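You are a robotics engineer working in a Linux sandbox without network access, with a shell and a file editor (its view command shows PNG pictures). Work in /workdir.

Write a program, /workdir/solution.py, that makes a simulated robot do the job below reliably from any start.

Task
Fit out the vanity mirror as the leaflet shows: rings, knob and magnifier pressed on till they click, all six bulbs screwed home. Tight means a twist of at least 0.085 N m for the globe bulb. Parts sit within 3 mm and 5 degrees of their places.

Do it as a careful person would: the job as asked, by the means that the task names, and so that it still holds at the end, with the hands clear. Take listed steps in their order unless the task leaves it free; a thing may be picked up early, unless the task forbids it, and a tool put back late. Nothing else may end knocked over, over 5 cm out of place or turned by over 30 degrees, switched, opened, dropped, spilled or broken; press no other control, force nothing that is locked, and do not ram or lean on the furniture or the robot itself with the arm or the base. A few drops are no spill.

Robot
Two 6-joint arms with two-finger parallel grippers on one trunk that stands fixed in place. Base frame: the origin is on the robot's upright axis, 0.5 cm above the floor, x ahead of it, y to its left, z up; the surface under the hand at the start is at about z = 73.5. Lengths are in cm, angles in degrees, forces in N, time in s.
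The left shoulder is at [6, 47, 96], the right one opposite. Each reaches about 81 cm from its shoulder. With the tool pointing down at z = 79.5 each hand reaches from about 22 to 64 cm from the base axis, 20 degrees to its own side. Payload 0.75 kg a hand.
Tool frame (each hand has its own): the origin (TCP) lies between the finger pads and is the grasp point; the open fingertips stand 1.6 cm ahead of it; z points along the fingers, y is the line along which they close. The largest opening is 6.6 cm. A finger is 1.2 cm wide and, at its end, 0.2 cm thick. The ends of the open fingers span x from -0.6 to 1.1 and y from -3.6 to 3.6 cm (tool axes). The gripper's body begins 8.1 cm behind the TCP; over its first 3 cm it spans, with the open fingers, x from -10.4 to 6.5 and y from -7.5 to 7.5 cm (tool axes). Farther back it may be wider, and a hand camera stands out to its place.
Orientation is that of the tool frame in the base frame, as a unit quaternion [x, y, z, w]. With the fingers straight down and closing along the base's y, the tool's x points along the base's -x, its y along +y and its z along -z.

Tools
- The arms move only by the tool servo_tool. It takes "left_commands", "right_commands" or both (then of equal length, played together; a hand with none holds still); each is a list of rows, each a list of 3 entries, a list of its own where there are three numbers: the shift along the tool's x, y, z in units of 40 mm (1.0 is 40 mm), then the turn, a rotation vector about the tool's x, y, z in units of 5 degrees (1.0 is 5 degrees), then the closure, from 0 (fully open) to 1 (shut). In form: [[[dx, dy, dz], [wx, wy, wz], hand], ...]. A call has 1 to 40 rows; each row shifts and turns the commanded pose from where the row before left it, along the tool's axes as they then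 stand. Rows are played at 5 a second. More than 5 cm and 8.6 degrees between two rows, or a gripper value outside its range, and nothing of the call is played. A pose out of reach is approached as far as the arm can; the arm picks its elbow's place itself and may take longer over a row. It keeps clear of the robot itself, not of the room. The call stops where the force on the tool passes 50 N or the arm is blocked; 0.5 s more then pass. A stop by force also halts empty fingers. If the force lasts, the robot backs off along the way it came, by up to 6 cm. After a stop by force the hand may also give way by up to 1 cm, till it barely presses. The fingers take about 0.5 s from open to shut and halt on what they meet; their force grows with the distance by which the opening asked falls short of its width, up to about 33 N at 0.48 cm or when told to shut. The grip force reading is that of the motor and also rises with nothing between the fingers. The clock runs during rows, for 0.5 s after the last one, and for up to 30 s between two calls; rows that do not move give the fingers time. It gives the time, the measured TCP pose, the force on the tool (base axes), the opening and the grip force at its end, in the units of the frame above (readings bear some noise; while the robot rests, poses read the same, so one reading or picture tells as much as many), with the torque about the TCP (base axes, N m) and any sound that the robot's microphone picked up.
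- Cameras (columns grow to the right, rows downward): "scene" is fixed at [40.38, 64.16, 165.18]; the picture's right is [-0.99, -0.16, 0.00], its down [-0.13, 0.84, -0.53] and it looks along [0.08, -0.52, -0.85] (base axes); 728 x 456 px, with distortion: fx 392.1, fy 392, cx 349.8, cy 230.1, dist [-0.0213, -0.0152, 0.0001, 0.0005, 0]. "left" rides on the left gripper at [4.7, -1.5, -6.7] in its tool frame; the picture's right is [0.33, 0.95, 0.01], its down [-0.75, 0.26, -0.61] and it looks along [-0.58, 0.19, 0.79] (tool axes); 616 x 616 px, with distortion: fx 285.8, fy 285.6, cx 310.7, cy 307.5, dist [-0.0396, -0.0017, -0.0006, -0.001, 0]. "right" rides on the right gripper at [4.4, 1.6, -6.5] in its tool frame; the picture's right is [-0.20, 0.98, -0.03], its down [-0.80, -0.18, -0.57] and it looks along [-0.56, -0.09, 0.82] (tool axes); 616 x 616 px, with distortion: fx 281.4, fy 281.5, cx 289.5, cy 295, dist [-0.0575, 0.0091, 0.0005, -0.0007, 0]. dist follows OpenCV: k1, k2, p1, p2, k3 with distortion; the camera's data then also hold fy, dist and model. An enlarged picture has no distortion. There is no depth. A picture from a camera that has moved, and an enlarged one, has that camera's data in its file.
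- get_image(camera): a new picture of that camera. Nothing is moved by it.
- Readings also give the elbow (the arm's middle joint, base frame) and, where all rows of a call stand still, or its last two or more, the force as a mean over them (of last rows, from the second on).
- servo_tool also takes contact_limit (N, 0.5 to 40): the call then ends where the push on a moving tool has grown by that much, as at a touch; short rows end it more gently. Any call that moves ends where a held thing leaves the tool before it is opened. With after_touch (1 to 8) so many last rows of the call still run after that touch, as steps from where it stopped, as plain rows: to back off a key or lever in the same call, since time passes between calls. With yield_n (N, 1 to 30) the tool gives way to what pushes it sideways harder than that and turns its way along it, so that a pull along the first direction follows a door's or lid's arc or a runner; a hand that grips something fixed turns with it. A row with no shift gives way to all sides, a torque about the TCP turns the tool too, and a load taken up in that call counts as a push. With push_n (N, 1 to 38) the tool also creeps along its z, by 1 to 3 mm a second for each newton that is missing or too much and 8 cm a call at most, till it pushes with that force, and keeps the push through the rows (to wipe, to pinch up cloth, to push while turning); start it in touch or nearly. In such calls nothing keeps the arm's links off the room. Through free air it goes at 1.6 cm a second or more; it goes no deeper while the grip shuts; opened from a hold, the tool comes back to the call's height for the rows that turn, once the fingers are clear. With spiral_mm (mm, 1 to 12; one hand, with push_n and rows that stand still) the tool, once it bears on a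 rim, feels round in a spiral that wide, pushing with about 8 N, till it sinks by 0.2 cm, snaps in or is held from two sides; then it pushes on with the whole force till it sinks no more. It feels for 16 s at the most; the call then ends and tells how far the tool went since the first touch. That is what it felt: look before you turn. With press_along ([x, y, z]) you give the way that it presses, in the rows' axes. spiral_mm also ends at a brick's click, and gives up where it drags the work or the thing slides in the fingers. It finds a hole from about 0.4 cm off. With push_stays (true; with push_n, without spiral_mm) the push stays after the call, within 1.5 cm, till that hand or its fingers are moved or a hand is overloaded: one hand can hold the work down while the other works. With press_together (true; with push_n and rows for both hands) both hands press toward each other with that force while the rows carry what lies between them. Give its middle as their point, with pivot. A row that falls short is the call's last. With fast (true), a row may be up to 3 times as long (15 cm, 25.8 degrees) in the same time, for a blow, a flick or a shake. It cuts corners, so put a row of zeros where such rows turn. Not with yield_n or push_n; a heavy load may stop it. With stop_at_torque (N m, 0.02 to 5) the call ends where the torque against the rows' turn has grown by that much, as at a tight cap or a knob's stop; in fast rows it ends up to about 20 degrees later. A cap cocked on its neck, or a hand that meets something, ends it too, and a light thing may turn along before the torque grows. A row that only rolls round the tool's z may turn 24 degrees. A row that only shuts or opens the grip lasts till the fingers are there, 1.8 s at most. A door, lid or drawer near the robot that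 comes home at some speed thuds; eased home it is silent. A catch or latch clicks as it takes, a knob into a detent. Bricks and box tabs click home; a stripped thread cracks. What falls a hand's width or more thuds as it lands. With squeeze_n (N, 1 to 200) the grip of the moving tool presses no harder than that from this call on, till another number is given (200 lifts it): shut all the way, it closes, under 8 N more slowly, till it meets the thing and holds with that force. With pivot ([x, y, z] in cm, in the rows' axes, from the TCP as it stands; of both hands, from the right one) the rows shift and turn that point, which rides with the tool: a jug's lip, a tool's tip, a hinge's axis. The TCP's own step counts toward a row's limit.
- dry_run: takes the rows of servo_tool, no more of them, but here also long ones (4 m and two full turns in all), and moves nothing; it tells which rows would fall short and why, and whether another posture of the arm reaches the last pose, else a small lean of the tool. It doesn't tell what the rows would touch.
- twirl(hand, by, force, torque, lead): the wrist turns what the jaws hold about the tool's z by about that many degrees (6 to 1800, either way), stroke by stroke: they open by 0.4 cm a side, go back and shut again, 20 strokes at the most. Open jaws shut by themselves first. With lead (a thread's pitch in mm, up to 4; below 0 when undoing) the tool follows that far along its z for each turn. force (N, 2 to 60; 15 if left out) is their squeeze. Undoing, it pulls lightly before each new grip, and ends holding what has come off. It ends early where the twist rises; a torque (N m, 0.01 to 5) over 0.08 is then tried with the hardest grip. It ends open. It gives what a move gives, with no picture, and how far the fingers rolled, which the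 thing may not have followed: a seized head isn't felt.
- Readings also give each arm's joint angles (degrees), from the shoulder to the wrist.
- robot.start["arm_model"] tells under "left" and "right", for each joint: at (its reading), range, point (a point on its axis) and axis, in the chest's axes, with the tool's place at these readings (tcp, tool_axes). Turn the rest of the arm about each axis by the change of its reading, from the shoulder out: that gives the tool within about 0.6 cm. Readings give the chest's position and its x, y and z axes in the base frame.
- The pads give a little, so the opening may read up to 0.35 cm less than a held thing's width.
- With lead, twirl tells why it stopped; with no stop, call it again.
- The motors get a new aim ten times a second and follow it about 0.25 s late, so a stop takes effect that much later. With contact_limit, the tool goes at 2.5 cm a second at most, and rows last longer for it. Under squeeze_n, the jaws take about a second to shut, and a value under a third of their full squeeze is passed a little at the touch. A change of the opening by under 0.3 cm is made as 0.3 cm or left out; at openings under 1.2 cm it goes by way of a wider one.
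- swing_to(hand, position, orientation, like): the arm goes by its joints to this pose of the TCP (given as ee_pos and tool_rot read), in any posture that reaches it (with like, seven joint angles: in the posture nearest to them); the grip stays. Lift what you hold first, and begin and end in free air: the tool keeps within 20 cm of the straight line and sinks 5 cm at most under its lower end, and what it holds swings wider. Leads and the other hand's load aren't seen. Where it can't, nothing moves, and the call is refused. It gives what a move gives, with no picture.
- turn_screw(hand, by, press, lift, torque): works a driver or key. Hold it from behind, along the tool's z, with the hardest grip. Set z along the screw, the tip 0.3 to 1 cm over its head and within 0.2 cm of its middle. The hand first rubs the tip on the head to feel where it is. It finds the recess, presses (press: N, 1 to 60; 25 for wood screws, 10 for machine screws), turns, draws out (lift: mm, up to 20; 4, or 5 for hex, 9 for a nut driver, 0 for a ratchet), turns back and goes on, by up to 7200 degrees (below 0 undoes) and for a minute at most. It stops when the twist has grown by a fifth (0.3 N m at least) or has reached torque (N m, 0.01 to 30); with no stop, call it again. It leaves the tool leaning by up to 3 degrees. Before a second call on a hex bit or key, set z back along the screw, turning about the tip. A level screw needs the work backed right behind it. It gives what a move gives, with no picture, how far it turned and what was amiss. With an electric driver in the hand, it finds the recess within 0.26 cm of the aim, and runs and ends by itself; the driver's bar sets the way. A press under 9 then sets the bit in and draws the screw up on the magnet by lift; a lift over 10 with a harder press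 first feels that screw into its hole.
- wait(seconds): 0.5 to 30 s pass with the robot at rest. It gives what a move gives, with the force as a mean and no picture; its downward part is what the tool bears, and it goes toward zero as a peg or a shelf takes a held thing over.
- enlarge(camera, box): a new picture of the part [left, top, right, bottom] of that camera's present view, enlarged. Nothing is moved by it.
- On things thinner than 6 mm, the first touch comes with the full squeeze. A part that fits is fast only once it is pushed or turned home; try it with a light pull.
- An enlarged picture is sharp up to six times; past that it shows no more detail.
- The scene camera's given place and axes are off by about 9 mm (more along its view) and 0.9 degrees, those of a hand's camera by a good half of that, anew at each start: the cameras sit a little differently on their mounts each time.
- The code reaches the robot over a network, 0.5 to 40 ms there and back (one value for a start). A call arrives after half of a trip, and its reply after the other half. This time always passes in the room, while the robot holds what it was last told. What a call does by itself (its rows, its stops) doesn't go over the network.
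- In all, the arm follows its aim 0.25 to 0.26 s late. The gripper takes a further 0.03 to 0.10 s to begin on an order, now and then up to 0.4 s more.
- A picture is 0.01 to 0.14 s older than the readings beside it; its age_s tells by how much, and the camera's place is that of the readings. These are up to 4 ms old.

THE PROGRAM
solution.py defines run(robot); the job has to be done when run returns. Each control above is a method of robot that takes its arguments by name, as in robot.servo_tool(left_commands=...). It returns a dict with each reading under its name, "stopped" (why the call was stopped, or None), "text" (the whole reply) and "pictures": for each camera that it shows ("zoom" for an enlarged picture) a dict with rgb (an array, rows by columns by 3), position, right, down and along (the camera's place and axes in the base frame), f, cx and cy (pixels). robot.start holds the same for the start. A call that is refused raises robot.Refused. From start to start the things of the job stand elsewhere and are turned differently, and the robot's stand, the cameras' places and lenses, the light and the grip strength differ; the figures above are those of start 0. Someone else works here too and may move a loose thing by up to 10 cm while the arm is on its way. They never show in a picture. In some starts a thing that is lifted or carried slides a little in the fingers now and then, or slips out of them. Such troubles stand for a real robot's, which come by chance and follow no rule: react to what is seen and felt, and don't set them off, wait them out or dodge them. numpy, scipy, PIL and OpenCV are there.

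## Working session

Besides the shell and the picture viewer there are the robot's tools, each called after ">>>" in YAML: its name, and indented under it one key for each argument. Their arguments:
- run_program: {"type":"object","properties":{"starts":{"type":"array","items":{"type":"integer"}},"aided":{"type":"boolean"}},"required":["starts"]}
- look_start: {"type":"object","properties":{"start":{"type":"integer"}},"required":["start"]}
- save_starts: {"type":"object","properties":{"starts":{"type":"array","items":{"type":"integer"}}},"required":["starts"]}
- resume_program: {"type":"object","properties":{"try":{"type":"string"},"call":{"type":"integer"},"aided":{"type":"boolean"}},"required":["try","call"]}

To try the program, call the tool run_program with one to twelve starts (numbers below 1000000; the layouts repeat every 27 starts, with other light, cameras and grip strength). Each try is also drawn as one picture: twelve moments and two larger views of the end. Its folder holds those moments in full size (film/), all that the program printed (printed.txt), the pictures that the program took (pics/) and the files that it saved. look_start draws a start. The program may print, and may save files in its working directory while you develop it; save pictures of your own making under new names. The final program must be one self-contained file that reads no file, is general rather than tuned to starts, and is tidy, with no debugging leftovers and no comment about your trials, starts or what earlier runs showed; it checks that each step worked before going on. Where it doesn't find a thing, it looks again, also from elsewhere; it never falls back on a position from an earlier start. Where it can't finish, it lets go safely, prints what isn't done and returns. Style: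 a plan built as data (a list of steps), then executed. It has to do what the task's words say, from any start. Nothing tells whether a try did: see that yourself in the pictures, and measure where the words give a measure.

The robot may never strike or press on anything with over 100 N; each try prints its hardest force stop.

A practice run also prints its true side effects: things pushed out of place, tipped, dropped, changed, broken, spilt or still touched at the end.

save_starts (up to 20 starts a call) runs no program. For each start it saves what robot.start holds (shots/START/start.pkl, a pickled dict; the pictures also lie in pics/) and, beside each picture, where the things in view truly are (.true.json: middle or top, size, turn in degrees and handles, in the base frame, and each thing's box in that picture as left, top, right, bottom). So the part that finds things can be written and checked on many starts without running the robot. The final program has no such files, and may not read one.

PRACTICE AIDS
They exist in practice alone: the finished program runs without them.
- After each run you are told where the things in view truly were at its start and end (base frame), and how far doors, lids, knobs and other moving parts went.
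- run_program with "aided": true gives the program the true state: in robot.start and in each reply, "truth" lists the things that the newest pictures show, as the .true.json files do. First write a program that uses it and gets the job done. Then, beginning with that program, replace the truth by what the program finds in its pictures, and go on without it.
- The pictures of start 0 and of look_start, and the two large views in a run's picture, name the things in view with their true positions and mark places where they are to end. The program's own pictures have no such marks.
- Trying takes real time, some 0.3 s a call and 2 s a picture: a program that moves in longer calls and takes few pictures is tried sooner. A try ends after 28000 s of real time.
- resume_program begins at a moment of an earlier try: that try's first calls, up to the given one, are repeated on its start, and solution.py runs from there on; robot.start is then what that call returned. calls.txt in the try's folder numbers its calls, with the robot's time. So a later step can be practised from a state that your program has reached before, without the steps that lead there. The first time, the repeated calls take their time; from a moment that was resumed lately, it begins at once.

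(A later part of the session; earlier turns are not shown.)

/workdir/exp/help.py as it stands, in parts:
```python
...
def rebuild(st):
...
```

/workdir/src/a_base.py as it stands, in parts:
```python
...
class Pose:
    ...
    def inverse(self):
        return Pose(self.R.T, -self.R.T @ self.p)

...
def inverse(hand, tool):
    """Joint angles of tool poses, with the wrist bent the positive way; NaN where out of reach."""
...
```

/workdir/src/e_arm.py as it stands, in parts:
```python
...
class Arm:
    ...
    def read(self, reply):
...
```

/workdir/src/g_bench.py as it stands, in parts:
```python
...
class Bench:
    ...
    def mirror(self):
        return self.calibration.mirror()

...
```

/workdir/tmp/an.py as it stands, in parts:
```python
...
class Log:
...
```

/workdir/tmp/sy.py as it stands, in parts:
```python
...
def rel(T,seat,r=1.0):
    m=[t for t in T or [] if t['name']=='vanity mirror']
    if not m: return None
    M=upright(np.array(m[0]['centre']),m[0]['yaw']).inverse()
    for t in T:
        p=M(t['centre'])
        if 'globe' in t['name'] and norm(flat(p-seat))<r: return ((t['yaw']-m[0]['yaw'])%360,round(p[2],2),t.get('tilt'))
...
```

```bash
cd /workdir && cat src/a_base.py src/j_run.py && cat exp/dev.py exp/help.py exp/e40.py && cat tmp/sy.py tmp/sy2.py tmp/st.py tmp/ed.py && ls runs | sed 's/_start.*//' | sort | uniq -c | tail -30
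```

```text
"""Fits out the vanity mirror: knob and magnifier, six trim rings, six bulbs.

Lengths are in cm, angles in degrees, forces in N. The hand cameras follow the mirror's edges to learn how
far each arm truly is from its readings, and every part is measured in the fingers before it is put on.
"""
import copy
import itertools
import math
from dataclasses import dataclass, replace

import cv2
import numpy as np
from scipy.spatial.transform import Rotation

# ---------------------------------------------------------------- geometry

SIDE = {"left": -1.0, "right": 1.0}
UPPER_ARM, ELBOW_OFFSET, FOREARM, HAND = 30.585, 11.227, 30.0, 19.97
TOOL_AXES = np.array([[0.0, 0.0, 1.0], [0.0, 1.0, 0.0], [-1.0, 0.0, 0.0]])
X, Y, Z = np.eye(3)


class Trouble(Exception):
    """A step did not work as planned."""


def norm(v):
    return float(np.linalg.norm(v))


def unit(v):
    return np.asarray(v, float) / max(norm(v), 1e-9)


def units(vectors):
    return vectors / (np.linalg.norm(vectors, axis=-1, keepdims=True) + 1e-9)


def flat(v):
    return np.array([v[0], v[1], 0.0])


def heading(v):
    return math.degrees(math.atan2(v[1], v[0]))


def ramp(values, low, high):
    return np.clip((values - low) / (high - low), 0.0, 1.0)


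def leading(flags):
    """How many of these flags are true before the first that isn't."""
    return int(np.argmin(np.r_[flags, False]))


def combinations(*ranges):
    return [values.ravel().astype(float) for values in np.meshgrid(*ranges, indexing="ij")]


def angle_between(a, b):
    return math.degrees(math.acos(np.clip(unit(a) @ unit(b), -1.0, 1.0)))


def turn(vector):
    """Rotation matrix of a rotation vector in degrees."""
    return cv2.Rodrigues(np.radians(np.asarray(vector, float)))[0]


def spin(axis, angles):
    """Rotation matrices about one axis, for an angle or an array of them."""
    cross, angles = np.cross(np.eye(3), axis), np.radians(angles)[..., None, None]
    return np.eye(3) + np.sin(angles) * cross + (1.0 - np.cos(angles)) * (cross @ cross)


def turn_of(matrix):
    return Rotation.from_matrix(matrix).as_rotvec(degrees=True)


def turn_between(a, b):
    return turn(unit(np.cross(a, b)) * angle_between(a, b))


@dataclass
class Pose:
    """A rotation and a position, or equally shaped arrays of them."""
    R: np.ndarray
    p: np.ndarray

    def __matmul__(self, other):
        return Pose(self.R @ other.R, (self.R @ other.p[..., None])[..., 0] + self.p)

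    def __call__(self, points):
        points = np.asarray(points, float)
        return points @ self.R.swapaxes(-1, -2) + (self.p if points.ndim == 1 else self.p[..., None, :])

    def __getitem__(self, index):
        return Pose(self.R[index], self.p[index])

    def inverse(self):
        return Pose(self.R.T, -self.R.T @ self.p)

    def shifted(self, by):
        return Pose(self.R, self.p + by)

    def nudged(self, step):
        """Shifted by step[:3] and turned about its own origin by step[3:]."""
        return Pose(turn(step[3:]) @ self.R, self.p + step[:3])

    def step_to(self, other):
        return np.r_[other.p - self.p, turn_of(other.R @ self.R.T)]


def upright(position, yaw=0.0):
    rotation = spin(Z, yaw)
    return Pose(rotation, position + np.zeros(rotation.shape[:-1]))


def shoulder(hand):
    return np.array([6.0, -47.0 * SIDE[hand], 96.0])


def links(hand, q):
    """Tool pose, and a point on and the direction of each joint's axis."""
    s, root = SIDE[hand], shoulder(hand)
    waist = turn(Z * s * q[0])
    elbow = root + waist @ turn(Y * (q[1] + ELBOW_OFFSET)) @ (Z * UPPER_ARM)
    forearm = waist @ turn(Y * (q[1] + q[2] - 90.0))
    wrist = elbow + forearm[:, 0] * FOREARM
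    rolled = forearm @ turn(X * s * q[3])
    flange = rolled @ turn(Y * q[4]) @ turn(X * s * q[5])
    points = np.array([root, root, elbow, wrist, wrist, wrist])
    axes = np.array([s * Z, waist[:, 1], waist[:, 1], s * forearm[:, 0], rolled[:, 1], s * flange[:, 0]])
    return Pose(flange @ TOOL_AXES, wrist + flange[:, 0] * HAND), points, axes


def forward(hand, q):
    return links(hand, q)[0]


def jacobian(hand, q):
    """Tool shift and turn for one degree of each joint."""
    tool, points, axes = links(hand, q)
    return np.c_[np.radians(np.cross(axes, tool.p - points)), axes].T


def inverse(hand, tool):
    """Joint angles of tool poses, with the wrist bent the positive way; NaN where out of reach."""
    s = SIDE[hand]
    wrist = tool.p - tool.R[..., 2] * HAND - shoulder(hand)
    span = np.linalg.norm(wrist, axis=-1)
    span = np.where((span > 12.0) & (span < UPPER_ARM + FOREARM - 0.02), span, np.nan)
    waist, rise = np.arctan2(wrist[..., 1], wrist[..., 0]), np.arcsin(wrist[..., 2] / span)
    upper = np.arccos((UPPER_ARM ** 2 + span ** 2 - FOREARM ** 2) / (2 * UPPER_ARM * span))
    fore = np.arccos((FOREARM ** 2 + span ** 2 - UPPER_ARM ** 2) / (2 * FOREARM * span))
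    lift, pitch = np.pi / 2 - rise - upper - np.radians(ELBOW_OFFSET), fore - rise
    rest = spin(Y, -np.degrees(pitch)) @ spin(Z, -np.degrees(waist)) @ tool.R @ TOOL_AXES.T
    bend = np.arccos(np.clip(rest[..., 0, 0], -1.0, 1.0))
    roll, twist = np.arctan2(rest[..., 1, 0], -rest[..., 2, 0]), np.arctan2(rest[..., 0, 1], rest[..., 0, 2])
    return np.degrees(np.stack([s * waist, lift, pitch + np.pi / 2 - lift, s * roll, bend, s * twist], -1))


def leaning(position, toward, lean, roll=0.0):
    """A tool pose that points down and by `lean` toward the heading `toward`. With no roll about its z
    the fingers close level and the camera is on the under side."""
    rotation = spin(Z, toward) @ spin(Y, 90.0 - lean) @ TOOL_AXES @ spin(Z, roll)
    return Pose(rotation, position + np.zeros(rotation.shape[:-1]))


def outward(hand, position):
    return heading(np.asarray(position) - shoulder(hand))


def radius(hand, position):
    return norm(flat(np.asarray(position) - shoulder(hand)))


def attempt(action, robot):
    """Runs an action and tells whether it worked. A picture that can't be made sense of is a setback, too."""
    try:
        action()
        return True
    except (Trouble, robot.Refused, ValueError, IndexError, cv2.error) as trouble:
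        print(f"Setback: {trouble}")
        return False


def persist(action, fitter, robot, times):
    """Tries an action up to so many times, looking over the table after each setback."""
    fitter.begin_afresh()
    for _ in range(times):
        if attempt(action, robot):
            return
        attempt(fitter.recover, robot)


def run(robot):
    fitter = Fitter(robot)
    if not any(attempt(fitter.get_to_know, robot) for _ in range(2)):
        print("Not done: nothing was fitted.")
        return
    fitter.plan = fitter.make_plan()
    persist(fitter.bring_out_bulbs, fitter, robot, 3)
    for step in fitter.plan:
        if all(other.done for other in fitter.plan[:fitter.plan.index(step)] if other.seat is step.seat):
            persist(lambda: fitter.carry_out(step), fitter, robot, 7)
    for _ in range(3):
        if attempt(fitter.let_go, robot):
            break
    undone = [step.kind.name for step in fitter.plan if not step.done]
    print(f"Not done: {', '.join(undone)}." if undone else "The mirror is fitted out.")


import pickle, time, traceback, sys
np.set_printoptions(precision=2,suppress=True,linewidth=200)
LOG=[]; SPY=[None]
class Spy:
    def __init__(s,robot): s.robot=robot; s.start=robot.start; s.Refused=robot.Refused; s.n=0; s.t=0; s.truth=robot.start.get('truth'); LOG.append(dict(call='start',r=robot.start)); SPY[0]=s
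    def __getattr__(s,name):
        def f(**kw):
            r=getattr(s.robot,name)(**kw); s.n+=1; s.last=r; s.t=r.get('t',s.t)
            if r.get('truth'): s.truth=r['truth']
            q=dict(r)
            if name in('get_image','enlarge'): q['pictures']={k:{**v,'rgb':cv2.imencode('.webp',np.asarray(v['rgb'],np.uint8),[cv2.IMWRITE_WEBP_QUALITY,92])[1]} for k,v in q['pictures'].items()}
            else: q.pop('truth',None); q.pop('text',None)
            LOG.append(dict(call=name,n=s.n,kw=kw,r=q)); return r
        return f
def note(tag,**kw): LOG.append(dict(call='note',tag=tag,n=SPY[0].n,t=SPY[0].t,**kw))
def plain(x):
    if isinstance(x,Pose): return ('Pose',x.R.copy(),x.p.copy())
    if isinstance(x,Fit): return ('Fit',plain(x.pose),x.support,x.matches)
    if isinstance(x,Part): return ('Part',x.kind.name,plain(x.pose))
    if isinstance(x,Step): return ('Step',x.kind.name,x.seat.copy(),x.placed,x.done)
    if isinstance(x,Move): return ('Move',x.cost,x.arm.hand,plain(x.part),plain(x.hold),plain(x.relay))
    if isinstance(x,Arm): return ('Arm',x.hand,x.q.copy(),x.command.copy(),plain(x.load),plain(x.mount),x.opening,x.force.copy(),x.leads.copy(),x.palette and (x.palette.table,x.palette.white),plain(x.given_mount),x.way.copy(),x.closure)
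    if isinstance(x,(list,tuple)): return [plain(y) for y in x] if len(x)<20 else None
    if isinstance(x,np.ndarray): return x.copy() if x.size<50 else None
    return x if isinstance(x,(int,float,str,bool,np.floating,np.bool_)) else None
FIT=[None]
def state():
    f=FIT[0]; return dict(cal=f.calibration.state.copy(),cov=f.calibration.covariance.astype(np.float32),arms=plain(f.arms),loose=plain(f.loose),plan=plain(f.plan),on_table=f.on_table is not None and np.packbits(f.on_table),rack=plain(f.rack),leaflet=plain(f.leaflet))
def trace(owner,name,full=False):
    old=owner[name] if isinstance(owner,dict) else getattr(owner,name); static=not isinstance(owner,dict) and isinstance(owner.__dict__.get(name),staticmethod)
    def new(*a,**k):
        if isinstance(a[0],Bench): FIT[0]=a[0]
        note('>'+name,args=plain(a),state=state() if full else None)
        try: r=old(*a,**k)
        except Exception as e: note('!'+name,error=str(e)); raise
        note('<'+name,args=plain(a),result=plain(r),state=state() if full else None); return r
    if isinstance(owner,dict): owner[name]=new
    else: setattr(owner,name,staticmethod(new) if static else new)
for name in('pick','draw_near','locate','measure_load','lay_down','put_on','press','screw','bulb_height','carry_out','recover','sight_mirror'): trace(Fitter,name,True)
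for name in('travel','tighten','screwing_pose','release'): trace(Fitter,name)
for name in('follow_mirror','take_stock'): trace(Bench,name,True)
for name in('line','follow','feel_round'): trace(Arm,name)
trace(Router,'best_move'); trace(Router,'way_out'); trace(globals(),'fit_pose')
final_run=run
def run(robot):
    t0=time.process_time()
    try: (main if 'main' in globals() else final_run)(Spy(robot))
    except Exception: traceback.print_exc(file=sys.stdout)
    print('calls',SPY[0].n,'pics',sum(e['call'] in('get_image','enlarge') for e in LOG),'t',round(SPY[0].t),'cpu',round(time.process_time()-t0))
    pickle.dump(LOG,open('log.pkl','wb'))
def P_(t): return t and Pose(t[1],t[2])
KINDS={k.name:k for k,_ in PARTS}
def part_(t): return t and Part(KINDS[t[1]],P_(t[2]))
def seat_(s): return next(x for x in SOCKETS+[THIN_PEG,THICK_PEG] if np.allclose(x,s))
def rebuild(st):
    B=Fitter.__new__(Fitter); B.calibration=Calibration(); B.calibration.state=st['cal'].copy(); B.calibration.covariance=st['cov'].astype(float); B.arms=[]
    for t in st['arms']:
        a=Arm.__new__(Arm); a.calibration=B.calibration; a.hand,a.q,a.command,a.load,a.mount,a.opening,a.force,a.leads=t[1],t[2],t[3],part_(t[4]),P_(t[5]),t[6],t[7],t[8]; a.given_mount=P_(t[10])
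        a.way,a.closure=t[11:13] if len(t)>11 else (-np.ones(6),0.); a.clicked=False; a.stopped=None; a.stops_in_a_row=0; a.shunned=[]; B.missed=[]; B.setbacks=0
        a.palette=Palette.__new__(Palette); a.palette.table,a.palette.white=t[9] or (None,None); a.palette.grey=a.palette.white; B.arms.append(a)
    B.loose=[part_(t) for t in st['loose'] or []]; B.plan=[Step(KINDS[t[1]],seat_(t[2]),t[3],t[4]) for t in st['plan'] or []]; B.rack=P_(st['rack']); B.leaflet=P_(st['leaflet'])
    if st.get('on_table') is None: B.on_table=np.zeros(CHART_SIZE,np.uint8); paint(B.on_table,np.transpose(combinations((30,80),(-52,52))),1)
    elif st['on_table'] is not False: B.on_table=np.unpackbits(st['on_table'])[:CHART_SIZE[0]*CHART_SIZE[1]].reshape(CHART_SIZE)
    return B
def revive(robot,run,n):
    L=pickle.load(open(f'/workdir/runs/{run}/log.pkl','rb')); B=rebuild([e for e in L if e.get('state') and e['n']==n][-1]['state']); FIT[0]=B
    for a in B.arms: a.robot=robot
    robot.n=n; return B
def revive_at(robot,run,n):
    """state at any call n: last full state, last follow, then rolls and grips"""
    L=pickle.load(open(f'/workdir/runs/{run}/log.pkl','rb')); B=rebuild([e for e in L if e.get('state') and e['n']<=n][-1]['state']); FIT[0]=B
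    for a in B.arms:
        a.robot=robot; k=[e for e in L if e.get('tag')=='<follow' and e['n']<=n and e['args'][0][1]==a.hand][-1]; t=k['args'][0]
        a.command,a.leads,a.way,a.closure,a.load=t[3],t[8],t[11],t[12],part_(t[4])
        for e in L:
            rows=e.get('kw',{}).get(a.hand+'_commands')
            if rows and k['n']<e['n']<=n: a.command=a.command+TWIST*SIDE[a.hand]*5*sum(r[1][2] for r in rows); a.closure=rows[-1][2]
        a.read(robot.start) if a.hand+'_ee_pos' in robot.start else None; a.clicked=False
    robot.n=n; return B
def main(robot):
    r=robot.wait(seconds=0.5); start=dict(r); start['arm_model']={h:{'at':r[h+'_joint angles']} for h in SIDE}
    start['pictures']={h:robot.get_image(camera=h)['pictures'][h] for h in SIDE}; robot.start=start
    B=Fitter(robot); FIT[0]=B
    B.plan=[Step(k,s,True,True) for k,s in [(KNOB,THIN_PEG),(MAGNIFIER,THICK_PEG)]+[(RING,s) for s in SOCKETS]+[(BULB,s) for s in SOCKETS]]
    B.get_to_know()
    at=np.array([61.5,-3.0] if abs(heading(B.mirror.R[:,0]))<45 else [57.7,2.8])
    step=min((s for s in B.plan if s.kind is BULB),key=lambda s:norm(B.mirror(s.seat)[:2]-at))
    def show():
        T=sum((robot.get_image(camera=c).get('truth') or [] for c in ('scene','left','right')),[])
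        print([(t['name'],t['centre'],t['yaw'],t.get('foot_top_z')) for t in T if t['name']=='vanity mirror'][:1],[(t['centre'],t['yaw'],t.get('foot_top_z')) for t in T if 'globe' in t['name'] and norm(np.array(t['centre'][:2])-at)<3][:1])
        print('   others',{(tuple(t['centre']),tuple(t.get('foot_top_z'))) for t in T if 'globe' in t['name']})
    show()
    for _ in range(2):
        attempt(lambda:B.screw(step),robot); show()
    B.let_go()
# sy.py RUNPREFIX..: for each bulb: true yaw (mirror frame) at insertion and after each round -> tmp/sy.pkl
NOSHOW=1
exec(open('/workdir/tmp/an.py').read())
import gc
def rel(T,seat,r=1.0):
    m=[t for t in T or [] if t['name']=='vanity mirror']
    if not m: return None
    M=upright(np.array(m[0]['centre']),m[0]['yaw']).inverse()
    for t in T:
        p=M(t['centre'])
        if 'globe' in t['name'] and norm(flat(p-seat))<r: return ((t['yaw']-m[0]['yaw'])%360,round(p[2],2),t.get('tilt'))
OUT=pickle.load(open('/workdir/tmp/sy.pkl','rb')) if os.path.exists('/workdir/tmp/sy.pkl') else {}
for d in sorted(sum((glob.glob(f'/workdir/runs/{r}*') for r in sys.argv[1:]),[])):
    if not os.path.exists(d+'/log.pkl'): continue
    G=Log(d); rows=[]; cur=None; T=None
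    for e in G.L:
        if e['call']=='get_image': T=e['r'].get('truth')
        t=e.get('tag')
        if t=='>put_on' and e['args'][2][1]=='bulb': cur=dict(seat=e['args'][2][2],ins=[],rounds=[],tw=None,ok=False); rows.append(cur); ph='ins'
        elif cur is None: continue
        elif t=='<put_on': ph=''
        elif e['call']=='get_image' and ph=='ins': cur['ins'].append(rel(T,cur['seat']))
        elif t=='<screwing_pose': R=e['result']; cur.update(hand=R[0][1],lean=round(math.degrees(math.acos(min(-R[1][2,2],1)))),span=R[2],n=e['n'])
        elif t=='<tighten': cur['tw']=e['result']
        elif t=='<bulb_height': cur['rounds'].append((e['n'],rel(T,cur['seat']),e['result'],cur['tw'])); cur['tw']=None
        elif t=='<screw': cur['ok']=True
    OUT[d.split('/')[-1]]=rows; del G; gc.collect()
pickle.dump(OUT,open('/workdir/tmp/sy.pkl','wb'))
import pickle,sys,numpy as np,collections
O=pickle.load(open('/workdir/tmp/sy.pkl','rb')); D=collections.defaultdict(list); unk=0
for r,rows in O.items():
    if len(sys.argv)>1 and not any(r.startswith(a) for a in sys.argv[1:]): continue
    for c in rows:
        if not c['ok']: continue
        ins=[i for i in c['ins'] if i]; f=c['rounds'][-1][1]
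        if not ins or not f: unk+=1; continue
        d=(f[0]-ins[-1][0]+90)%360-90; D[c['lean']].append(int(d))
        if abs(d)>5: print(r,c['n'],c['hand'],'lean',c['lean'],'short',d,'ins',ins[-1],[(n,x and int((x[0]-ins[-1][0]+20)%360-20),round(h,3),t and round(t,2)) for n,x,h,t in c['rounds']])
for l in sorted(D): print(l,len(D[l]),sorted(collections.Counter(D[l]).items()))
print('unknown',unk)
# st.py RUN lo hi: strokes of a screw
NOSHOW=1
exec(open('/workdir/tmp/an.py').read())
G=Log(sys.argv[1]); lo,hi=int(sys.argv[2]),int(sys.argv[3]); B=None
for e in G.L:
    if e['call']=='start' or not lo<=e['n']<=hi: continue
    t=e.get('tag')
    if t=='<screwing_pose': R=e['result']; print('pose',R[0][1],round(math.degrees(math.acos(min(-R[1][2,2],1)))),R[2],R[3])
    if t=='<bulb_height':
        B=rebuild(e['state']); a=[a for a in B.arms if a.hand==e['args'][1][1]][0]; g=B.mirror(e['args'][2][2])+Z*e['result']; print(e['n'],'height %.3f'%e['result'],B.mirror.p)
    if e['call']=='servo_tool' and B:
        rows=e['kw'].get(a.hand+'_commands')
        if not rows or rows[-1][2]<0.9: continue
        a.read(e['r']); P=a.pose
        print(e['n'],'roll %4.0f'%(5*sum(r[1][2] for r in rows)),'sq',e['kw'].get('squeeze_n'),'w %.2f'%a.opening,'gf',e['r'][a.hand+'_grip_force'],'globe',P.inverse()(g),'tilt %.2f'%P.R[2,1],'Tz %.2f'%(-a.torque@P.R[:,2]),'Tv %.2f'%((a.torque+np.cross(P.p-g,a.force)/100)[2]),'F',a.force@P.R,(a.stopped or '')[:70])
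import os
class F:
    def __init__(s,name):
        s.p=[f'/workdir/src/{f}' for f in os.listdir('/workdir/src') if f.startswith(name)][0] if len(name)==1 else name; s.s=open(s.p).read()
    def r(s,a,b,n=1):
        assert s.s.count(a)>=1 and (n==0 or s.s.count(a)==n),(s.s.count(a),a); s.s=s.s.replace(a,b); return s.w()
    def sub(s,a,b,new):
        i=s.s.index(a); j=s.s.index(b,i+1) if b else len(s.s); s.s=s.s[:i]+new+s.s[j:]; return s.w()
    def w(s): open(s.p,'w').write(s.s); return s
      1 040
      1 041
      1 042
      1 043
      1 044
      1 045
     12 046
     12 047
     12 048
     12 049
      2 050
      1 051
      1 052
      1 053
      1 054
      1 055
      1 056
     11 057
     12 058
      1 059
     12 060
      2 061
      1 062
     12 063
     12 064
     12 065
     12 066
     12 067
      1 068
      1 069
```

```bash
cd /workdir && cat tmp/an.py | head -40; python tmp/sy2.py; ls -la runs/046_start354 runs/063_start454 runs/068_start615
```

```text
exec(open('/workdir/tmp/off.py').read())
exec(open('/workdir/exp/help.py').read())
class Log:
    def __init__(s,run):
        d=run if '/' in run else (glob.glob(f'/workdir/runs/{run}')+sorted(glob.glob(f'/workdir/runs/{run}*')))[0]; s.dir=d
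        s.L=pickle.load(open(d+'/log.pkl','rb')); s.calls={e['n']:e for e in s.L if e['call'] not in('note','start')}
    def notes(s,tag): return [(i,e) for i,e in enumerate(s.L) if e.get('tag')==tag]
    def bench(s,st): return rebuild(st)
    def view(s,B,n):
        e=s.calls[n]; hand=e['kw']['camera']; a=[x for x in B.arms if x.hand==hand][0]; pic=list(unpack(e['r'])['pictures'].values())[0]
        r=next(s.calls[k]['r'] for k in range(n,0,-1) if hand+'_ee_pos' in s.calls[k]['r']); a.clicked=False; a.read(r)
        a.q=refined(hand,a.q,camera_pose(pic)@a.given_mount.inverse(),.02); v=HandView(pic,a); v.place(); v.truth=e['r'].get('truth'); return v
    def lastpic(s,n): return next(k for k in range(n,0,-1) if s.calls[k]['call'] in('get_image','enlarge'))
    def nextpic(s,n): return next(k for k in range(n+1,10**4) if s.calls[k]['call'] in('get_image','enlarge'))
    def show(s,lo=0,hi=1e9,fits=False):
        depth=0; last=(0,0,0,0); m0=0
        for e in s.L:
            if e['call']=='start' or not lo<=e['n']<=hi: continue
            if e['call']!='note':
                r=e['r']
                if r.get('stopped') or r.get('heard'): print('     ',e['n'],r.get('stopped'),r.get('heard'))
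                continue
            t=e['tag']; a=e.get('args'); R=e.get('result')
            if t[0]=='!': print(e['n'],t,e['error'][:50]) if t[1:] not in('carry_out','pick','put_on') else 0
            elif t=='>carry_out': print(e['n'],'==',a[1][1],a[1][2][:2],'t',round(e['t']))
            elif t in('<best_move','<way_out') and R: print(e['n'],'move',f'{R[1]:.1f}',R[2],R[3][2][2],'lean',round(float(lean_of(P_(R[3][2])@P_(R[4])))),'relay' if R[5] else '',R[5][2] if R[5] else '')
            elif t=='<fit_pose': last=R; fits and print('      fit',f'{R[2]:.2f}',R[3])
            elif t=='<locate': print(e['n'],' locate',f'{last[2]:.2f}',P_(a[2][2]).step_to(P_(R)))
            elif t=='>measure_load': before=part_(a[1][4])
            elif t=='<measure_load': print(e['n'],' load',f'{last[2]:.2f}',last[3],before.pose.step_to(part_(a[1][4]).pose),f'w{a[1][6]:.2f}')
            elif t=='>follow_mirror': m0=e['state']['cal'][44:]; k0=0
            elif t=='<follow_mirror' and lo<e['n']: print(e['n'],' mirror',R,f'{last[2]:.2f}',last[3],e['state']['cal'][44:]-m0)
            elif t in('<bulb_height','<tighten'): print(e['n'],' ',t[1:],round(R,3),f'{last[2]:.2f}')
            elif t=='<screwing_pose': print(e['n'],' screw',R[0][1],'lean',round(math.degrees(math.acos(-R[1][2,2]))),R[2])
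            elif t in('>press','>put_on','>lay_down','>recover'): print(e['n'],' ',t[1:])
if __name__=='__main__' and len(sys.argv)>1 and 'NOSHOW' not in globals():
    G=Log(sys.argv[1]); G.show(*map(int,sys.argv[2:4]))
046_start354 809 left lean 30 short 54.0 ins (128.0, np.float64(4.6), 0) [(818, -19, np.float64(5.401), None), (838, 157, np.float64(5.268), None), (858, 334, np.float64(5.136), None), (913, 99, np.float64(4.649), None), (927, 54, np.float64(4.629), np.float64(0.27))]
046_start358 777 left lean 30 short -22.0 ins (123.0, np.float64(4.9), 1) [(786, 338, np.float64(5.405), None), (827, 231, np.float64(5.061), None), (857, 268, np.float64(4.771), None), (877, 104, np.float64(4.629), None), (907, 338, np.float64(4.563), np.float64(0.26))]
047_start365 767 left lean 8 short -20.0 ins (65.0, np.float64(4.8), 0) [(775, -20, np.float64(5.446), None), (793, 274, np.float64(5.145), None), (808, 66, np.float64(4.693), None), (820, -20, np.float64(4.596), None), (832, -20, np.float64(4.624), np.float64(0.47))]
047_start369 711 left lean 0 short -12.0 ins (56.0, np.float64(4.9), 1) [(719, -12, np.float64(5.452), None), (733, 46, np.float64(4.913), None), (747, 33, np.float64(4.619), None), (768, -12, np.float64(4.569), np.float64(0.38))]
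047_start371 549 right lean 0 short -12.0 ins (94.0, np.float64(4.8), 1) [(559, -20, np.float64(5.389), None), (574, 32, np.float64(4.87), None), (585, 73, np.float64(4.622), None), (606, -12, np.float64(4.546), np.float64(0.3))]
048_start386 422 right lean 25 short -12.0 ins (132.0, np.float64(4.8), 0) [(433, 336, np.float64(5.418), None), (474, 27, np.float64(4.911), None), (500, 17, np.float64(4.589), None), (524, -12, np.float64(4.589), np.float64(0.31))]
057_start409 695 right lean 0 short -14.0 ins (174.0, np.float64(4.6), 0) [(706, 332, np.float64(5.409), None), (720, 33, np.float64(4.905), None), (734, 29, np.float64(4.607), None), (752, -14, np.float64(4.565), np.float64(0.43))]
058_start424 601 right lean 0 short -26.0 ins (146.0, np.float64(4.7), 6) [(611, 338, np.float64(5.38), None), (626, 43, np.float64(4.89), None), (640, 58, np.float64(4.588), None), (661, 334, np.float64(4.585), np.float64(0.33))]
063_start454 795 left lean 25 short 25.0 ins (198.0, np.float64(4.6), 0) [(804, -20, np.float64(5.384), None), (848, 65, np.float64(4.867), None), (859, 14, np.float64(4.866), None), (882, 59, np.float64(4.629), None), (895, 25, np.float64(4.591), np.float64(0.23))]
0 228 [(-26, 1), (-14, 1), (-12, 2), (-2, 3), (-1, 52), (0, 117), (1, 48), (2, 3), (3, 1)]
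8 36 [(-20, 1), (-1, 7), (0, 24), (1, 4)]
15 50 [(-2, 2), (-1, 15), (0, 22), (1, 10), (4, 1)]
20 27 [(-1, 10), (0, 9), (1, 6), (2, 1), (5, 1)]
25 12 [(-12, 1), (-1, 3), (0, 4), (1, 3), (25, 1)]
30 11 [(-22, 1), (-1, 2), (0, 4), (1, 2), (2, 1), (54, 1)]
35 1 [(0, 1)]
40 4 [(-1, 3), (0, 1)]
45 5 [(-1, 2), (0, 2), (2, 1)]
unknown 43
runs/046_start354:
total 32536
drwxr-xr-x   4 agent agent     4096 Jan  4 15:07 .
drwxr-xr-x 279 agent agent    12288 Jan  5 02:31 ..
-rw-r--r--   1 agent agent    26593 Jan  1  1970 calls.txt
drwxr-xr-x   2 agent agent     4096 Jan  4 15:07 film
-rw-r--r--   1 agent agent  1384542 Jan  1  1970 film.png
-rw-r--r--   1 agent agent 31743110 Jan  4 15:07 log.pkl
drwxr-xr-x   2 agent agent    20480 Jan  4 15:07 pics
-rw-r--r--   1 agent agent      104 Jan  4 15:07 printed.txt
-rw-r--r--   1 agent agent   106661 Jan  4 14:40 solution.py

runs/063_start454:
total 34440
drwxr-xr-x   4 agent agent     4096 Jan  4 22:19 .
drwxr-xr-x 279 agent agent    12288 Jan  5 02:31 ..
-rw-r--r--   1 agent agent    25531 Jan  1  1970 calls.txt
drwxr-xr-x   2 agent agent     4096 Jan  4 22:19 film
-rw-r--r--   1 agent agent  1287660 Jan  1  1970 film.png
-rw-r--r--   1 agent agent 33787598 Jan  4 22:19 log.pkl
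drwxr-xr-x   2 agent agent    20480 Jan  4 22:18 pics
-rw-r--r--   1 agent agent      109 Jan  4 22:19 printed.txt
-rw-r--r--   1 agent agent   112132 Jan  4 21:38 solution.py

runs/068_start615:
total 4840
drwxr-xr-x   4 agent agent    4096 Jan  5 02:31 .
drwxr-xr-x 279 agent agent   12288 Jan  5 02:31 ..
-rw-r--r--   1 agent agent   31101 Jan  1  1970 calls.txt
drwxr-xr-x   2 agent agent    4096 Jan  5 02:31 film
-rw-r--r--   1 agent agent 1205373 Jan  1  1970 film.png
-rw-r--r--   1 agent agent 3566408 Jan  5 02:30 log.pkl
drwxr-xr-x   2 agent agent    4096 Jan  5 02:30 pics
-rw-r--r--   1 agent agent     883 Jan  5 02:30 printed.txt
-rw-r--r--   1 agent agent  114992 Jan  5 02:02 solution.py
```

```bash
cd /workdir && python tmp/st.py 046_start354 805 930 | cut -c1-200; echo; python tmp/st.py 063_start454 790 900 | cut -c1-200; echo; python tmp/st.py 068_start615 0 200 | cut -c1-200; cat runs/068_start615/printed.txt
```

```text
pose left 30 [np.float64(-30.0), np.float64(30.0)] 6.2
818 height 5.401 [48.18 -8.02 76.5 ]
823 roll   59 sq 4.5 w 3.43 gf 3.2 globe [-0.26  0.01 -0.39] tilt 0.24 Tz 0.10 Tv 0.04 F [ 8.05 -3.61 -4.24] 
826 roll   59 sq 4.5 w 3.54 gf 2.8 globe [-0.3   0.02 -0.38] tilt 0.23 Tz 0.10 Tv 0.03 F [ 2.56 -1.26 -1.28] 
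829 roll   59 sq 4.5 w 3.46 gf 3.8 globe [-0.3   0.03 -0.54] tilt 0.24 Tz 0.04 Tv 0.02 F [-0.1   0.88  0.52] 
832 roll   59 sq 4.5 w 3.40 gf 3.2 globe [-0.52  0.08 -0.63] tilt 0.24 Tz 0.01 Tv 0.01 F [ 1.36 -0.44 -2.52] stopped in row 9 (left hand): the held thing left the tool; the comman
838 height 5.268 [48.14 -7.99 76.5 ]
843 roll   59 sq 4.5 w 3.46 gf 3.2 globe [-0.23  0.01 -0.52] tilt 0.24 Tz -0.00 Tv 0.01 F [-0.57  1.25  0.64] 
846 roll   59 sq 4.5 w 3.56 gf 2.4 globe [-0.13  0.05 -0.54] tilt 0.24 Tz 0.09 Tv 0.05 F [ 4.26 -1.25 -2.96] 
849 roll   59 sq 4.5 w 3.43 gf 4.1 globe [-0.21  0.07 -0.67] tilt 0.24 Tz 0.06 Tv 0.02 F [-2.75  2.63  0.61] 
852 roll   59 sq 4.5 w 3.40 gf 3.6 globe [-0.31  0.1  -0.75] tilt 0.24 Tz 0.03 Tv -0.02 F [-0.24  0.47 -1.01] stopped in row 9 (left hand): the held thing left the tool; the comman
858 height 5.136 [48.09 -7.98 76.5 ]
863 roll   59 sq 4.5 w 3.51 gf 1.2 globe [-0.16  0.06 -0.73] tilt 0.24 Tz 0.06 Tv 0.08 F [-7.67  3.63  3.27] 
866 roll   59 sq 4.5 w 3.43 gf 4.3 globe [-0.75  0.11 -1.1 ] tilt 0.23 Tz 0.11 Tv 0.02 F [ 9.85 -3.79 -3.44] 
871 roll   59 sq 4.5 w 3.43 gf 2.2 globe [-0.41  0.1  -0.52] tilt 0.24 Tz 0.01 Tv -0.01 F [-3.87  1.85  1.61] 
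874 roll   59 sq 4.5 w 3.54 gf 3.2 globe [-0.07  0.17 -0.18] tilt 0.24 Tz 0.02 Tv 0.00 F [-0.65  0.6   0.26] 
877 roll   59 sq 4.5 w 3.67 gf 2.1 globe [ 0.01  0.21 -0.02] tilt 0.24 Tz 0.06 Tv 0.04 F [-6.83  3.74  4.67] 
881 roll   59 sq 4.5 w 3.46 gf 2.7 globe [-0.65  0.19 -0.79] tilt 0.23 Tz 0.08 Tv 0.04 F [ 8.82 -4.13 -5.63] 
885 roll   59 sq 4.5 w 3.40 gf 2.1 globe [-0.5   0.23 -0.86] tilt 0.23 Tz 0.04 Tv 0.03 F [-10.09   5.69   2.58] 
889 roll   59 sq 4.5 w 3.70 gf 2.3 globe [0.28 0.22 0.13] tilt 0.22 Tz 0.13 Tv 0.09 F [-4.78  1.83  3.31] 
893 roll   59 sq 4.5 w 3.65 gf 3.5 globe [ 0.09  0.3  -0.11] tilt 0.22 Tz 0.09 Tv 0.05 F [-2.49 -0.17  0.65] 
897 roll   59 sq 4.5 w 3.54 gf 3.0 globe [-0.32  0.3  -0.5 ] tilt 0.22 Tz 0.06 Tv 0.02 F [-0.71 -0.15  0.09] 
900 roll   59 sq 4.5 w 3.46 gf 2.5 globe [-0.32  0.29 -0.63] tilt 0.22 Tz 0.04 Tv 0.04 F [-4.42  0.73  0.32] 
903 roll   59 sq 4.5 w 3.43 gf 3.3 globe [-0.45  0.33 -0.74] tilt 0.22 Tz 0.08 Tv 0.03 F [ 2.91 -2.25 -2.93] 
907 roll   59 sq 4.5 w 3.59 gf 5.0 globe [-0.03  0.33 -0.47] tilt 0.22 Tz 0.03 Tv 0.01 F [ 1.45 -1.88 -2.55] 
913 height 4.649 [47.86 -7.83 76.5 ]
918 roll   53 sq 4.5 w 3.59 gf 2.2 globe [-0.04  0.   -0.11] tilt 0.20 Tz -0.01 Tv -0.02 F [-1.28  0.92  1.22] stopped in row 9 (left hand): the held thing left the tool; the comman
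919 roll    2 sq 12 w 3.56 gf 12.1 globe [-0.05 -0.01 -0.11] tilt 0.20 Tz 0.17 Tv 0.04 F [-0.95  1.45  4.05] 
920 roll    2 sq 12 w 3.56 gf 12.1 globe [-0.07 -0.01 -0.12] tilt 0.21 Tz 0.13 Tv -0.00 F [-0.74  0.12  4.44] 
921 roll    2 sq 12 w 3.56 gf 11.6 globe [-0.09  0.01 -0.13] tilt 0.23 Tz 0.27 Tv 0.10 F [-2.02  2.08  4.21] 
927 height 4.629 [47.84 -7.8  76.5 ]

pose left 25 [np.float64(-36.0), np.float64(36.0)] 6.2
804 height 5.384 [43.76 -4.83 76.33]
809 roll   66 sq 4.5 w 3.49 gf 2.5 globe [-0.16  0.05 -0.48] tilt 0.23 Tz 0.07 Tv 0.02 F [ 2.92 -1.38 -0.94] 
812 roll   66 sq 4.5 w 3.58 gf 4.2 globe [-0.    0.09 -0.43] tilt 0.23 Tz 0.05 Tv 0.01 F [ 6.15 -3.82 -3.4 ] 
815 roll   66 sq 4.5 w 3.42 gf 4.1 globe [-0.12  0.13 -0.6 ] tilt 0.23 Tz 0.09 Tv 0.04 F [-1.74  2.01  1.19] 
818 roll   66 sq 4.5 w 3.52 gf 3.3 globe [-0.16  0.13 -0.64] tilt 0.23 Tz 0.10 Tv 0.03 F [-2.03  2.52  0.44] 
821 roll   66 sq 4.5 w 3.46 gf 3.2 globe [-0.08  0.15 -0.63] tilt 0.23 Tz 0.04 Tv 0.04 F [-5.93  5.46  0.75] 
824 roll   66 sq 4.5 w 3.49 gf 2.6 globe [-0.15  0.16 -0.62] tilt 0.23 Tz 0.04 Tv 0.03 F [-0.39 -0.26 -0.13] 
827 roll   66 sq 4.5 w 3.52 gf 3.5 globe [-0.33  0.19 -0.84] tilt 0.23 Tz 0.08 Tv 0.03 F [-4.68  3.66  1.97] 
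831 roll   66 sq 4.5 w 3.71 gf 3.2 globe [ 0.1   0.17 -0.1 ] tilt 0.23 Tz 0.05 Tv 0.02 F [-0.62  1.33  0.13] 
834 roll   66 sq 4.5 w 3.84 gf 3.9 globe [0.27 0.21 0.  ] tilt 0.22 Tz 0.01 Tv 0.02 F [-6.54  4.35  3.79] 
837 roll   66 sq 4.5 w 3.71 gf 2.3 globe [0.13 0.24 0.07] tilt 0.23 Tz 0.05 Tv 0.03 F [-1.59  0.41  0.61] 
841 roll   66 sq 4.5 w 3.55 gf 3.1 globe [-0.59  0.26 -0.81] tilt 0.22 Tz 0.04 Tv 0.05 F [ 8.59 -4.86 -4.43] 
848 height 4.867 [43.63 -4.93 76.33]
853 roll   70 sq 4.5 w 3.52 gf 2.2 globe [-0.18  0.04 -0.3 ] tilt 0.24 Tz 0.02 Tv -0.02 F [ 2.47 -1.42 -1.08] stopped in row 10 (left hand): the held thing left the tool; the comma
859 height 4.866 [43.65 -4.98 76.33]
864 roll   69 sq 4.5 w 3.49 gf 2.1 globe [-0.09  0.04 -0.45] tilt 0.24 Tz 0.08 Tv 0.04 F [-4.55  3.11 -0.08] 
867 roll   69 sq 4.5 w 3.46 gf 3.1 globe [-0.39  0.08 -0.6 ] tilt 0.24 Tz 0.09 Tv 0.08 F [ 4.94 -2.93 -2.4 ] 
870 roll   69 sq 4.5 w 3.58 gf 2.6 globe [-0.06  0.13 -0.47] tilt 0.24 Tz 0.01 Tv -0.00 F [ 3.92 -3.23 -2.79] 
873 roll   69 sq 4.5 w 3.46 gf 3.3 globe [-0.08  0.13 -0.57] tilt 0.24 Tz 0.01 Tv 0.01 F [-4.64  3.52  0.29] 
876 roll   69 sq 4.5 w 3.46 gf 2.8 globe [-0.24  0.16 -0.68] tilt 0.23 Tz 0.05 Tv 0.03 F [ 1.72 -1.64 -2.07] 
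882 height 4.629 [43.56 -4.92 76.33]
887 roll   51 sq 4.5 w 3.58 gf 1.7 globe [-0.02  0.11 -0.13] tilt 0.16 Tz -0.03 Tv -0.05 F [ 7.34 -2.68 -2.47] stopped in row 9 (left hand): the held thing left the tool; the comman
888 roll    2 sq 12 w 3.55 gf 11.8 globe [ 0.01  0.1  -0.15] tilt 0.17 Tz 0.14 Tv 0.04 F [-3.3   1.68  1.15] 
889 roll    2 sq 12 w 3.55 gf 11.2 globe [ 0.01  0.11 -0.15] tilt 0.18 Tz 0.23 Tv 0.06 F [ 2.52 -0.07  0.91] 
895 height 4.591 [43.51 -4.92 76.33]

pose right 45 [np.float64(-18.0), np.float64(18.0)] 5.7
72 height 4.607 [49.84 -0.95 76.49]
77 roll   29 sq 4.5 w 3.40 gf 1.9 globe [-0.71  0.03 -0.3 ] tilt 0.13 Tz -0.01 Tv 0.03 F [ 3.54 -4.54 -3.37] stopped in row 8 (right hand): the held thing left the tool; the comma
78 roll    2 sq 12 w 3.38 gf 11.7 globe [-0.72  0.04 -0.3 ] tilt 0.14 Tz 0.27 Tv 0.05 F [0.6  0.07 2.52] 
90 height 4.612 [49.86 -0.99 76.49]
pose right 45 [np.float64(-18.0), np.float64(18.0)] 5.7
101 height 4.593 [49.84 -0.98 76.49]
106 roll   29 sq 4.5 w 3.53 gf 3.4 globe [-0.44  0.04 -0.26] tilt 0.14 Tz -0.05 Tv -0.13 F [-4.04  6.92  1.22] 
109 roll   29 sq 4.5 w 3.36 gf 4.3 globe [-0.98  0.14 -0.46] tilt 0.13 Tz 0.08 Tv -0.07 F [ 1.87  0.79 -1.35] 
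112 roll   29 sq 4.5 w 3.38 gf 3.5 globe [-0.63  0.13 -0.41] tilt 0.13 Tz 0.13 Tv -0.04 F [-0.76  0.04 -0.8 ] stopped in row 8 (right hand): the held thing left the tool; the comma
113 roll    2 sq 12 w 3.36 gf 13.5 globe [-0.65  0.14 -0.38] tilt 0.14 Tz 0.32 Tv 0.03 F [2.36 2.42 6.72] 
125 height 4.600 [49.86 -1.08 76.49]
[('vanity mirror', [50.0, -1.6, 75.8], -9.0, [73.7, 77.9])] [([61.5, -3.0, 79.7], -159.0, [76.4, 82.9])]
   others {((60.1, -11.4, 79.6), (76.4, 82.9)), ((61.5, -3.0, 79.7), (76.4, 82.9)), ((38.6, 0.8, 79.6), (76.4, 82.9)), ((40.0, 9.2, 79.6), (76.4, 82.9)), ((37.3, -7.6, 79.6), (76.4, 82.9)), ((62.9, 5.4, 79.6), (76.4, 82.9))}
[('vanity mirror', [50.0, -1.6, 75.8], -10.0, [73.7, 77.9])] [([61.5, -3.0, 79.7], -176.0, [76.4, 82.9])]
   others {((61.5, -3.0, 79.7), (76.4, 82.9)), ((37.3, -7.6, 79.6), (76.4, 82.9)), ((60.1, -11.4, 79.6), (76.4, 82.9)), ((62.9, 5.4, 79.6), (76.4, 82.9))}
[('vanity mirror', [50.0, -1.7, 75.8], -10.0, [73.7, 77.9])] [([61.6, -3.2, 79.6], 148.0, [76.4, 82.9])]
   others {((37.2, -7.6, 79.6), (76.4, 82.9)), ((63.0, 5.2, 79.6), (76.4, 82.9)), ((60.1, -11.6, 79.6), (76.4, 82.9)), ((61.6, -3.2, 79.6), (76.4, 82.9))}
calls 135 pics 43 t 2388 cpu 15
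```

```bash
cd /workdir && cat > tmp/tv.py <<'EOF'
# tv.py RUNPREFIX..: strokes of every screw round -> tmp/tv.pkl
NOSHOW=1
exec(open('/workdir/tmp/an.py').read())
import gc
exec('def rel'+open('/workdir/tmp/sy.py').read().split('def rel')[1].split('OUT=')[0])
OUT=pickle.load(open('/workdir/tmp/tv.pkl','rb')) if os.path.exists('/workdir/tmp/tv.pkl') else {}
for d in sorted(sum((glob.glob(f'/workdir/runs/{r}*') for r in sys.argv[1:]),[])):
    if not os.path.exists(d+'/log.pkl'): continue
    G=Log(d); rows=[]; cur=None; T=None; B=None; ph=''
    for e in G.L:
        if e['call']=='get_image': T=e['r'].get('truth')
        t=e.get('tag')
        if t=='>put_on' and e['args'][2][1]=='bulb': cur=dict(seat=e['args'][2][2],ins=[],rounds=[],ok=False); rows.append(cur); ph='ins'; B=None; S=[]
        elif cur is None: continue
        elif t=='<put_on': ph=''
        elif e['call']=='get_image' and ph=='ins': cur['ins'].append(rel(T,cur['seat']))
        elif t=='<screwing_pose': R=e['result']; cur.update(hand=R[0][1],lean=round(math.degrees(math.acos(min(-R[1][2,2],1)))),span=R[2],n=e['n'])
        elif t=='<bulb_height':
            B=rebuild(e['state']); a=[a for a in B.arms if a.hand==e['args'][1][1]][0]; g=B.mirror(e['args'][2][2])+Z*e['result']
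            cur['rounds'].append(dict(n=e['n'],true=rel(T,cur['seat']),h=e['result'],S=S,mirror=B.mirror.p.copy())); S=[]
        elif t in('<screw','!screw'): cur['ok']=t[0]=='<'; B=None
        elif e['call']=='servo_tool' and B:
            r=e['kw'].get(a.hand+'_commands')
            if not r or r[-1][2]<0.9: continue
            a.read(e['r']); P=a.pose
            S.append(dict(n=e['n'],roll=5*sum(x[1][2] for x in r),rows=len(r),sq=e['kw'].get('squeeze_n'),w=a.opening,gf=e['r'][a.hand+'_grip_force'],globe=P.inverse()(g),Tz=-a.torque@P.R[:,2],Tv=(a.torque+np.cross(P.p-g,a.force)/100)[2],T=a.torque.copy(),F=a.force.copy(),R=P.R.copy(),q=a.q.copy(),stop=a.stopped))
    OUT[d.split('/')[-1]]=rows; del G; gc.collect()
pickle.dump(OUT,open('/workdir/tmp/tv.pkl','wb'))
EOF
time python tmp/tv.py 046 047 048 057 058 063
cat > tmp/tv2.py <<'EOF'
import pickle,sys,numpy as np,collections
np.set_printoptions(precision=2,suppress=True,linewidth=200)
O=pickle.load(open('/workdir/tmp/tv.pkl','rb')); D=collections.defaultdict(list); FREE=collections.defaultdict(list); ST=collections.defaultdict(list)
for r,rows in O.items():
    if len(sys.argv)>1 and not any(r.startswith(a) for a in sys.argv[1:]): continue
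    for c in rows:
        if not c['ok']: continue
        S=c['rounds'][-1]['S']; firm=[s for s in S if s['roll']<5]
        D[c['lean']].append((max(s['Tv'] for s in firm),max(s['Tv'] for s in S),len(firm),any(s['stop'] for s in S),len(S)-len(firm)))
        for k in c['rounds'][:-1]:
            if k['h']>4.7: FREE[c['lean']]+=[s['Tv'] for s in k['S']]; ST[c['lean']]+=[bool(s['stop']) for s in k['S']]
for l in sorted(D):
    A=np.array(D[l],float); print(l,len(A),'firm Tv',np.percentile(A[:,0],[0,5,25,50,100]),'any Tv',np.percentile(A[:,1],[0,5,50]),'steps %.1f'%A[:,2].mean(),'stopped %.2f'%A[:,3].mean(),'strokes %.1f'%A[:,4].mean(),'| free',len(FREE[l]),np.percentile(FREE[l],[0,5,50,95,100]),'stops',sum(ST[l]))
EOF
python tmp/tv2.py
```

```text
0 255 firm Tv [0.14 0.18 0.25 0.33 0.65] any Tv [0.14 0.19 0.33] steps 1.2 stopped 0.24 strokes 3.4 | free 515 [-0.11 -0.01  0.03  0.07  0.1 ] stops 8
8 40 firm Tv [0.13 0.18 0.25 0.32 0.62] any Tv [0.13 0.18 0.32] steps 1.5 stopped 0.53 strokes 3.5 | free 97 [-0.07 -0.02  0.02  0.07  0.09] stops 11
15 58 firm Tv [0.11 0.17 0.25 0.3  0.59] any Tv [0.11 0.17 0.3 ] steps 1.3 stopped 0.64 strokes 3.6 | free 182 [-0.07 -0.03  0.02  0.07  0.09] stops 25
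20 29 firm Tv [0.1  0.16 0.22 0.3  0.49] any Tv [0.1  0.16 0.3 ] steps 1.3 stopped 0.55 strokes 4.4 | free 247 [-0.08 -0.04  0.02  0.07  0.15] stops 46
25 14 firm Tv [0.06 0.06 0.23 0.28 0.5 ] any Tv [0.06 0.06 0.28] steps 1.4 stopped 0.57 strokes 4.6 | free 142 [-0.04 -0.02  0.03  0.08  0.13] stops 5
30 11 firm Tv [0.1  0.13 0.2  0.3  0.45] any Tv [0.1  0.13 0.3 ] steps 1.3 stopped 0.55 strokes 5.3 | free 142 [-0.05 -0.02  0.03  0.08  0.18] stops 16
35 1 firm Tv [0.4 0.4 0.4 0.4 0.4] any Tv [0.4 0.4 0.4] steps 1.0 stopped 0.00 strokes 9.0 | free 14 [-0.05 -0.03  0.02  0.05  0.05] stops 2
40 4 firm Tv [0.17 0.17 0.18 0.2  0.27] any Tv [0.17 0.17 0.2 ] steps 2.2 stopped 0.25 strokes 10.2 | free 72 [-0.06 -0.03  0.04  0.08  0.11] stops 0
45 5 firm Tv [0.13 0.15 0.23 0.31 0.34] any Tv [0.2  0.21 0.31] steps 1.0 stopped 0.20 strokes 17.8 | free 180 [-0.15 -0.09  0.03  0.13  0.17] stops 5
real	0m21.725s
user	0m20.424s
sys	0m1.378s
```

```bash
cd /workdir && cat > tmp/tv3.py <<'EOF'
import pickle,sys,numpy as np,collections,re
np.set_printoptions(precision=2,suppress=True,linewidth=200)
O=pickle.load(open('/workdir/tmp/tv.pkl','rb')); P=collections.defaultdict(list); txt=collections.Counter(); H=collections.defaultdict(list); rowsleft=collections.Counter()
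for r,rows in O.items():
    for c in rows:
        if not c['ok']: continue
        S=c['rounds'][-1]['S']; light=[s for s in S if s['roll']>5]; firm=[s for s in S if s['roll']<5]
        for k,s in enumerate(light):
            if k>=1: P[(c['lean']>10,int(s['roll']//4*4))].append(bool(s['stop']))
        for k in c['rounds']:
            for s in k['S']:
                if s['stop']: txt[re.sub(r'row \d+ \(\w+','',s['stop'])]+=1; rowsleft[s['rows']-int(re.search(r'row (\d+)',s['stop'])[1])]+=1
        H[c['lean']].append(c['rounds'][-1]['h'])
        if max(s['Tv'] for s in firm)<0.16: print(r,c['n'],c['lean'],[(round(s['Tv'],2),round(s['Tz'],2)) for s in firm].__repr__().replace('np.float64',''),'light',np.array([s['Tv'] for s in light]),any(s['stop'] for s in S))
for k in sorted(P): print(k,len(P[k]),'%.2f'%np.mean(P[k]))
print(txt,rowsleft)
for l in sorted(H): print(l,np.percentile(H[l],[0,5,50,95,100]).round(3).tolist())
EOF
python tmp/tv3.py; grep -n "SCREWED_HOME\|THREAD_PITCH" src/*.py | head -4
```

```text
046_start351 616 15 [((0.11), (0.19))] light [0.05 0.01 0.05 0.04] False
046_start352 555 25 [((0.12), (0.24))] light [0.03 0.02 0.02 0.03 0.01 0.06] False
046_start352 689 8 [((0.11), (0.11)), ((0.13), (0.12)), ((-0.02), (-0.02)), ((0.07), (0.07)), ((0.11), (0.13))] light [0.06 0.03 0.  ] True
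046_start354 809 30 [((0.04), (0.17)), ((-0.0), (0.13)), ((0.1), (0.27))] light [-0.02] True
046_start358 777 30 [((0.16), (0.26))] light [0.02 0.05 0.09 0.02 0.02 0.09 0.11] False
046_start362 753 25 [((0.06), (0.19))] light [0.02] True
048_start378 782 20 [((0.16), (0.2))] light [ 0.05  0.11 -0.01  0.03 -0.04  0.  ] False
048_start378 947 15 [((0.08), (0.1)), ((0.15), (0.2))] light [-0.06] True
048_start382 807 15 [((0.08), (0.1)), ((0.13), (0.19))] light [0.06 0.   0.02 0.04 0.02] False
057_start399 881 45 [((0.13), (0.35))] light [ 0.03 -0.02  0.05  0.01  0.01  0.06  0.08  0.1   0.16  0.13  0.14  0.09  0.02  0.14  0.2  -0.01  0.06  0.09] False
058_start447 552 20 [((0.1), (0.08)), ((0.09), (0.21))] light [0.06 0.07] True
063_start454 795 25 [((0.04), (0.14)), ((0.06), (0.23))] light [-0.05] True
063_start481 743 0 [((0.13), (0.13)), ((0.15), (0.15)), ((0.12), (0.12)), ((0.14), (0.14)), ((0.14), (0.14))] light [-0.    0.02  0.04  0.06] False
063_start490 699 0 [((0.09), (0.08)), ((0.1), (0.1)), ((0.14), (0.14)), ((0.11), (0.11)), ((0.07), (0.07))] light [0.1  0.02 0.09 0.03] False
(False, 28) 6 0.00
(False, 40) 241 0.08
(False, 44) 198 0.12
(False, 48) 203 0.10
(False, 52) 71 0.10
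(True, 28) 84 0.01
(True, 36) 18 0.00
(True, 40) 37 0.08
(True, 44) 111 0.18
(True, 48) 166 0.15
(True, 52) 56 0.14
Counter({'stopped in  hand): the held thing left the tool; the commanded pose is now the measured one': 295}) Counter({0: 231, 1: 26, 5: 11, 3: 8, 6: 5, 2: 4, 12: 3, 4: 3, 9: 1, 8: 1, 11: 1, 13: 1})
0 [4.377, 4.502, 4.581, 4.619, 4.669]
8 [4.533, 4.541, 4.597, 4.635, 4.658]
15 [4.489, 4.552, 4.591, 4.622, 4.639]
20 [4.543, 4.572, 4.592, 4.614, 4.623]
25 [4.562, 4.564, 4.586, 4.619, 4.649]
30 [4.56, 4.561, 4.581, 4.619, 4.629]
35 [4.553, 4.553, 4.553, 4.553, 4.553]
40 [4.569, 4.571, 4.58, 4.584, 4.584]
45 [4.54, 4.542, 4.566, 4.571, 4.571]
src/f_search.py:193:LYING_TILT, SCREWED_HOME, THREAD_PITCH = 78.0, 4.58, 0.282
src/g_bench.py:110:        return SCREWED_HOME if step.kind is BULB and step.done else step.kind.resting
src/i_fitter.py:7:GLOBE_ON_AXIS, SINKING = np.array([0.12, 0.0, 0.1]), THREAD_PITCH / 360.0
src/i_fitter.py:325:        globe, middle = self.mirror(step.seat) + Z * SCREWED_HOME, len(rolls) // 2
```

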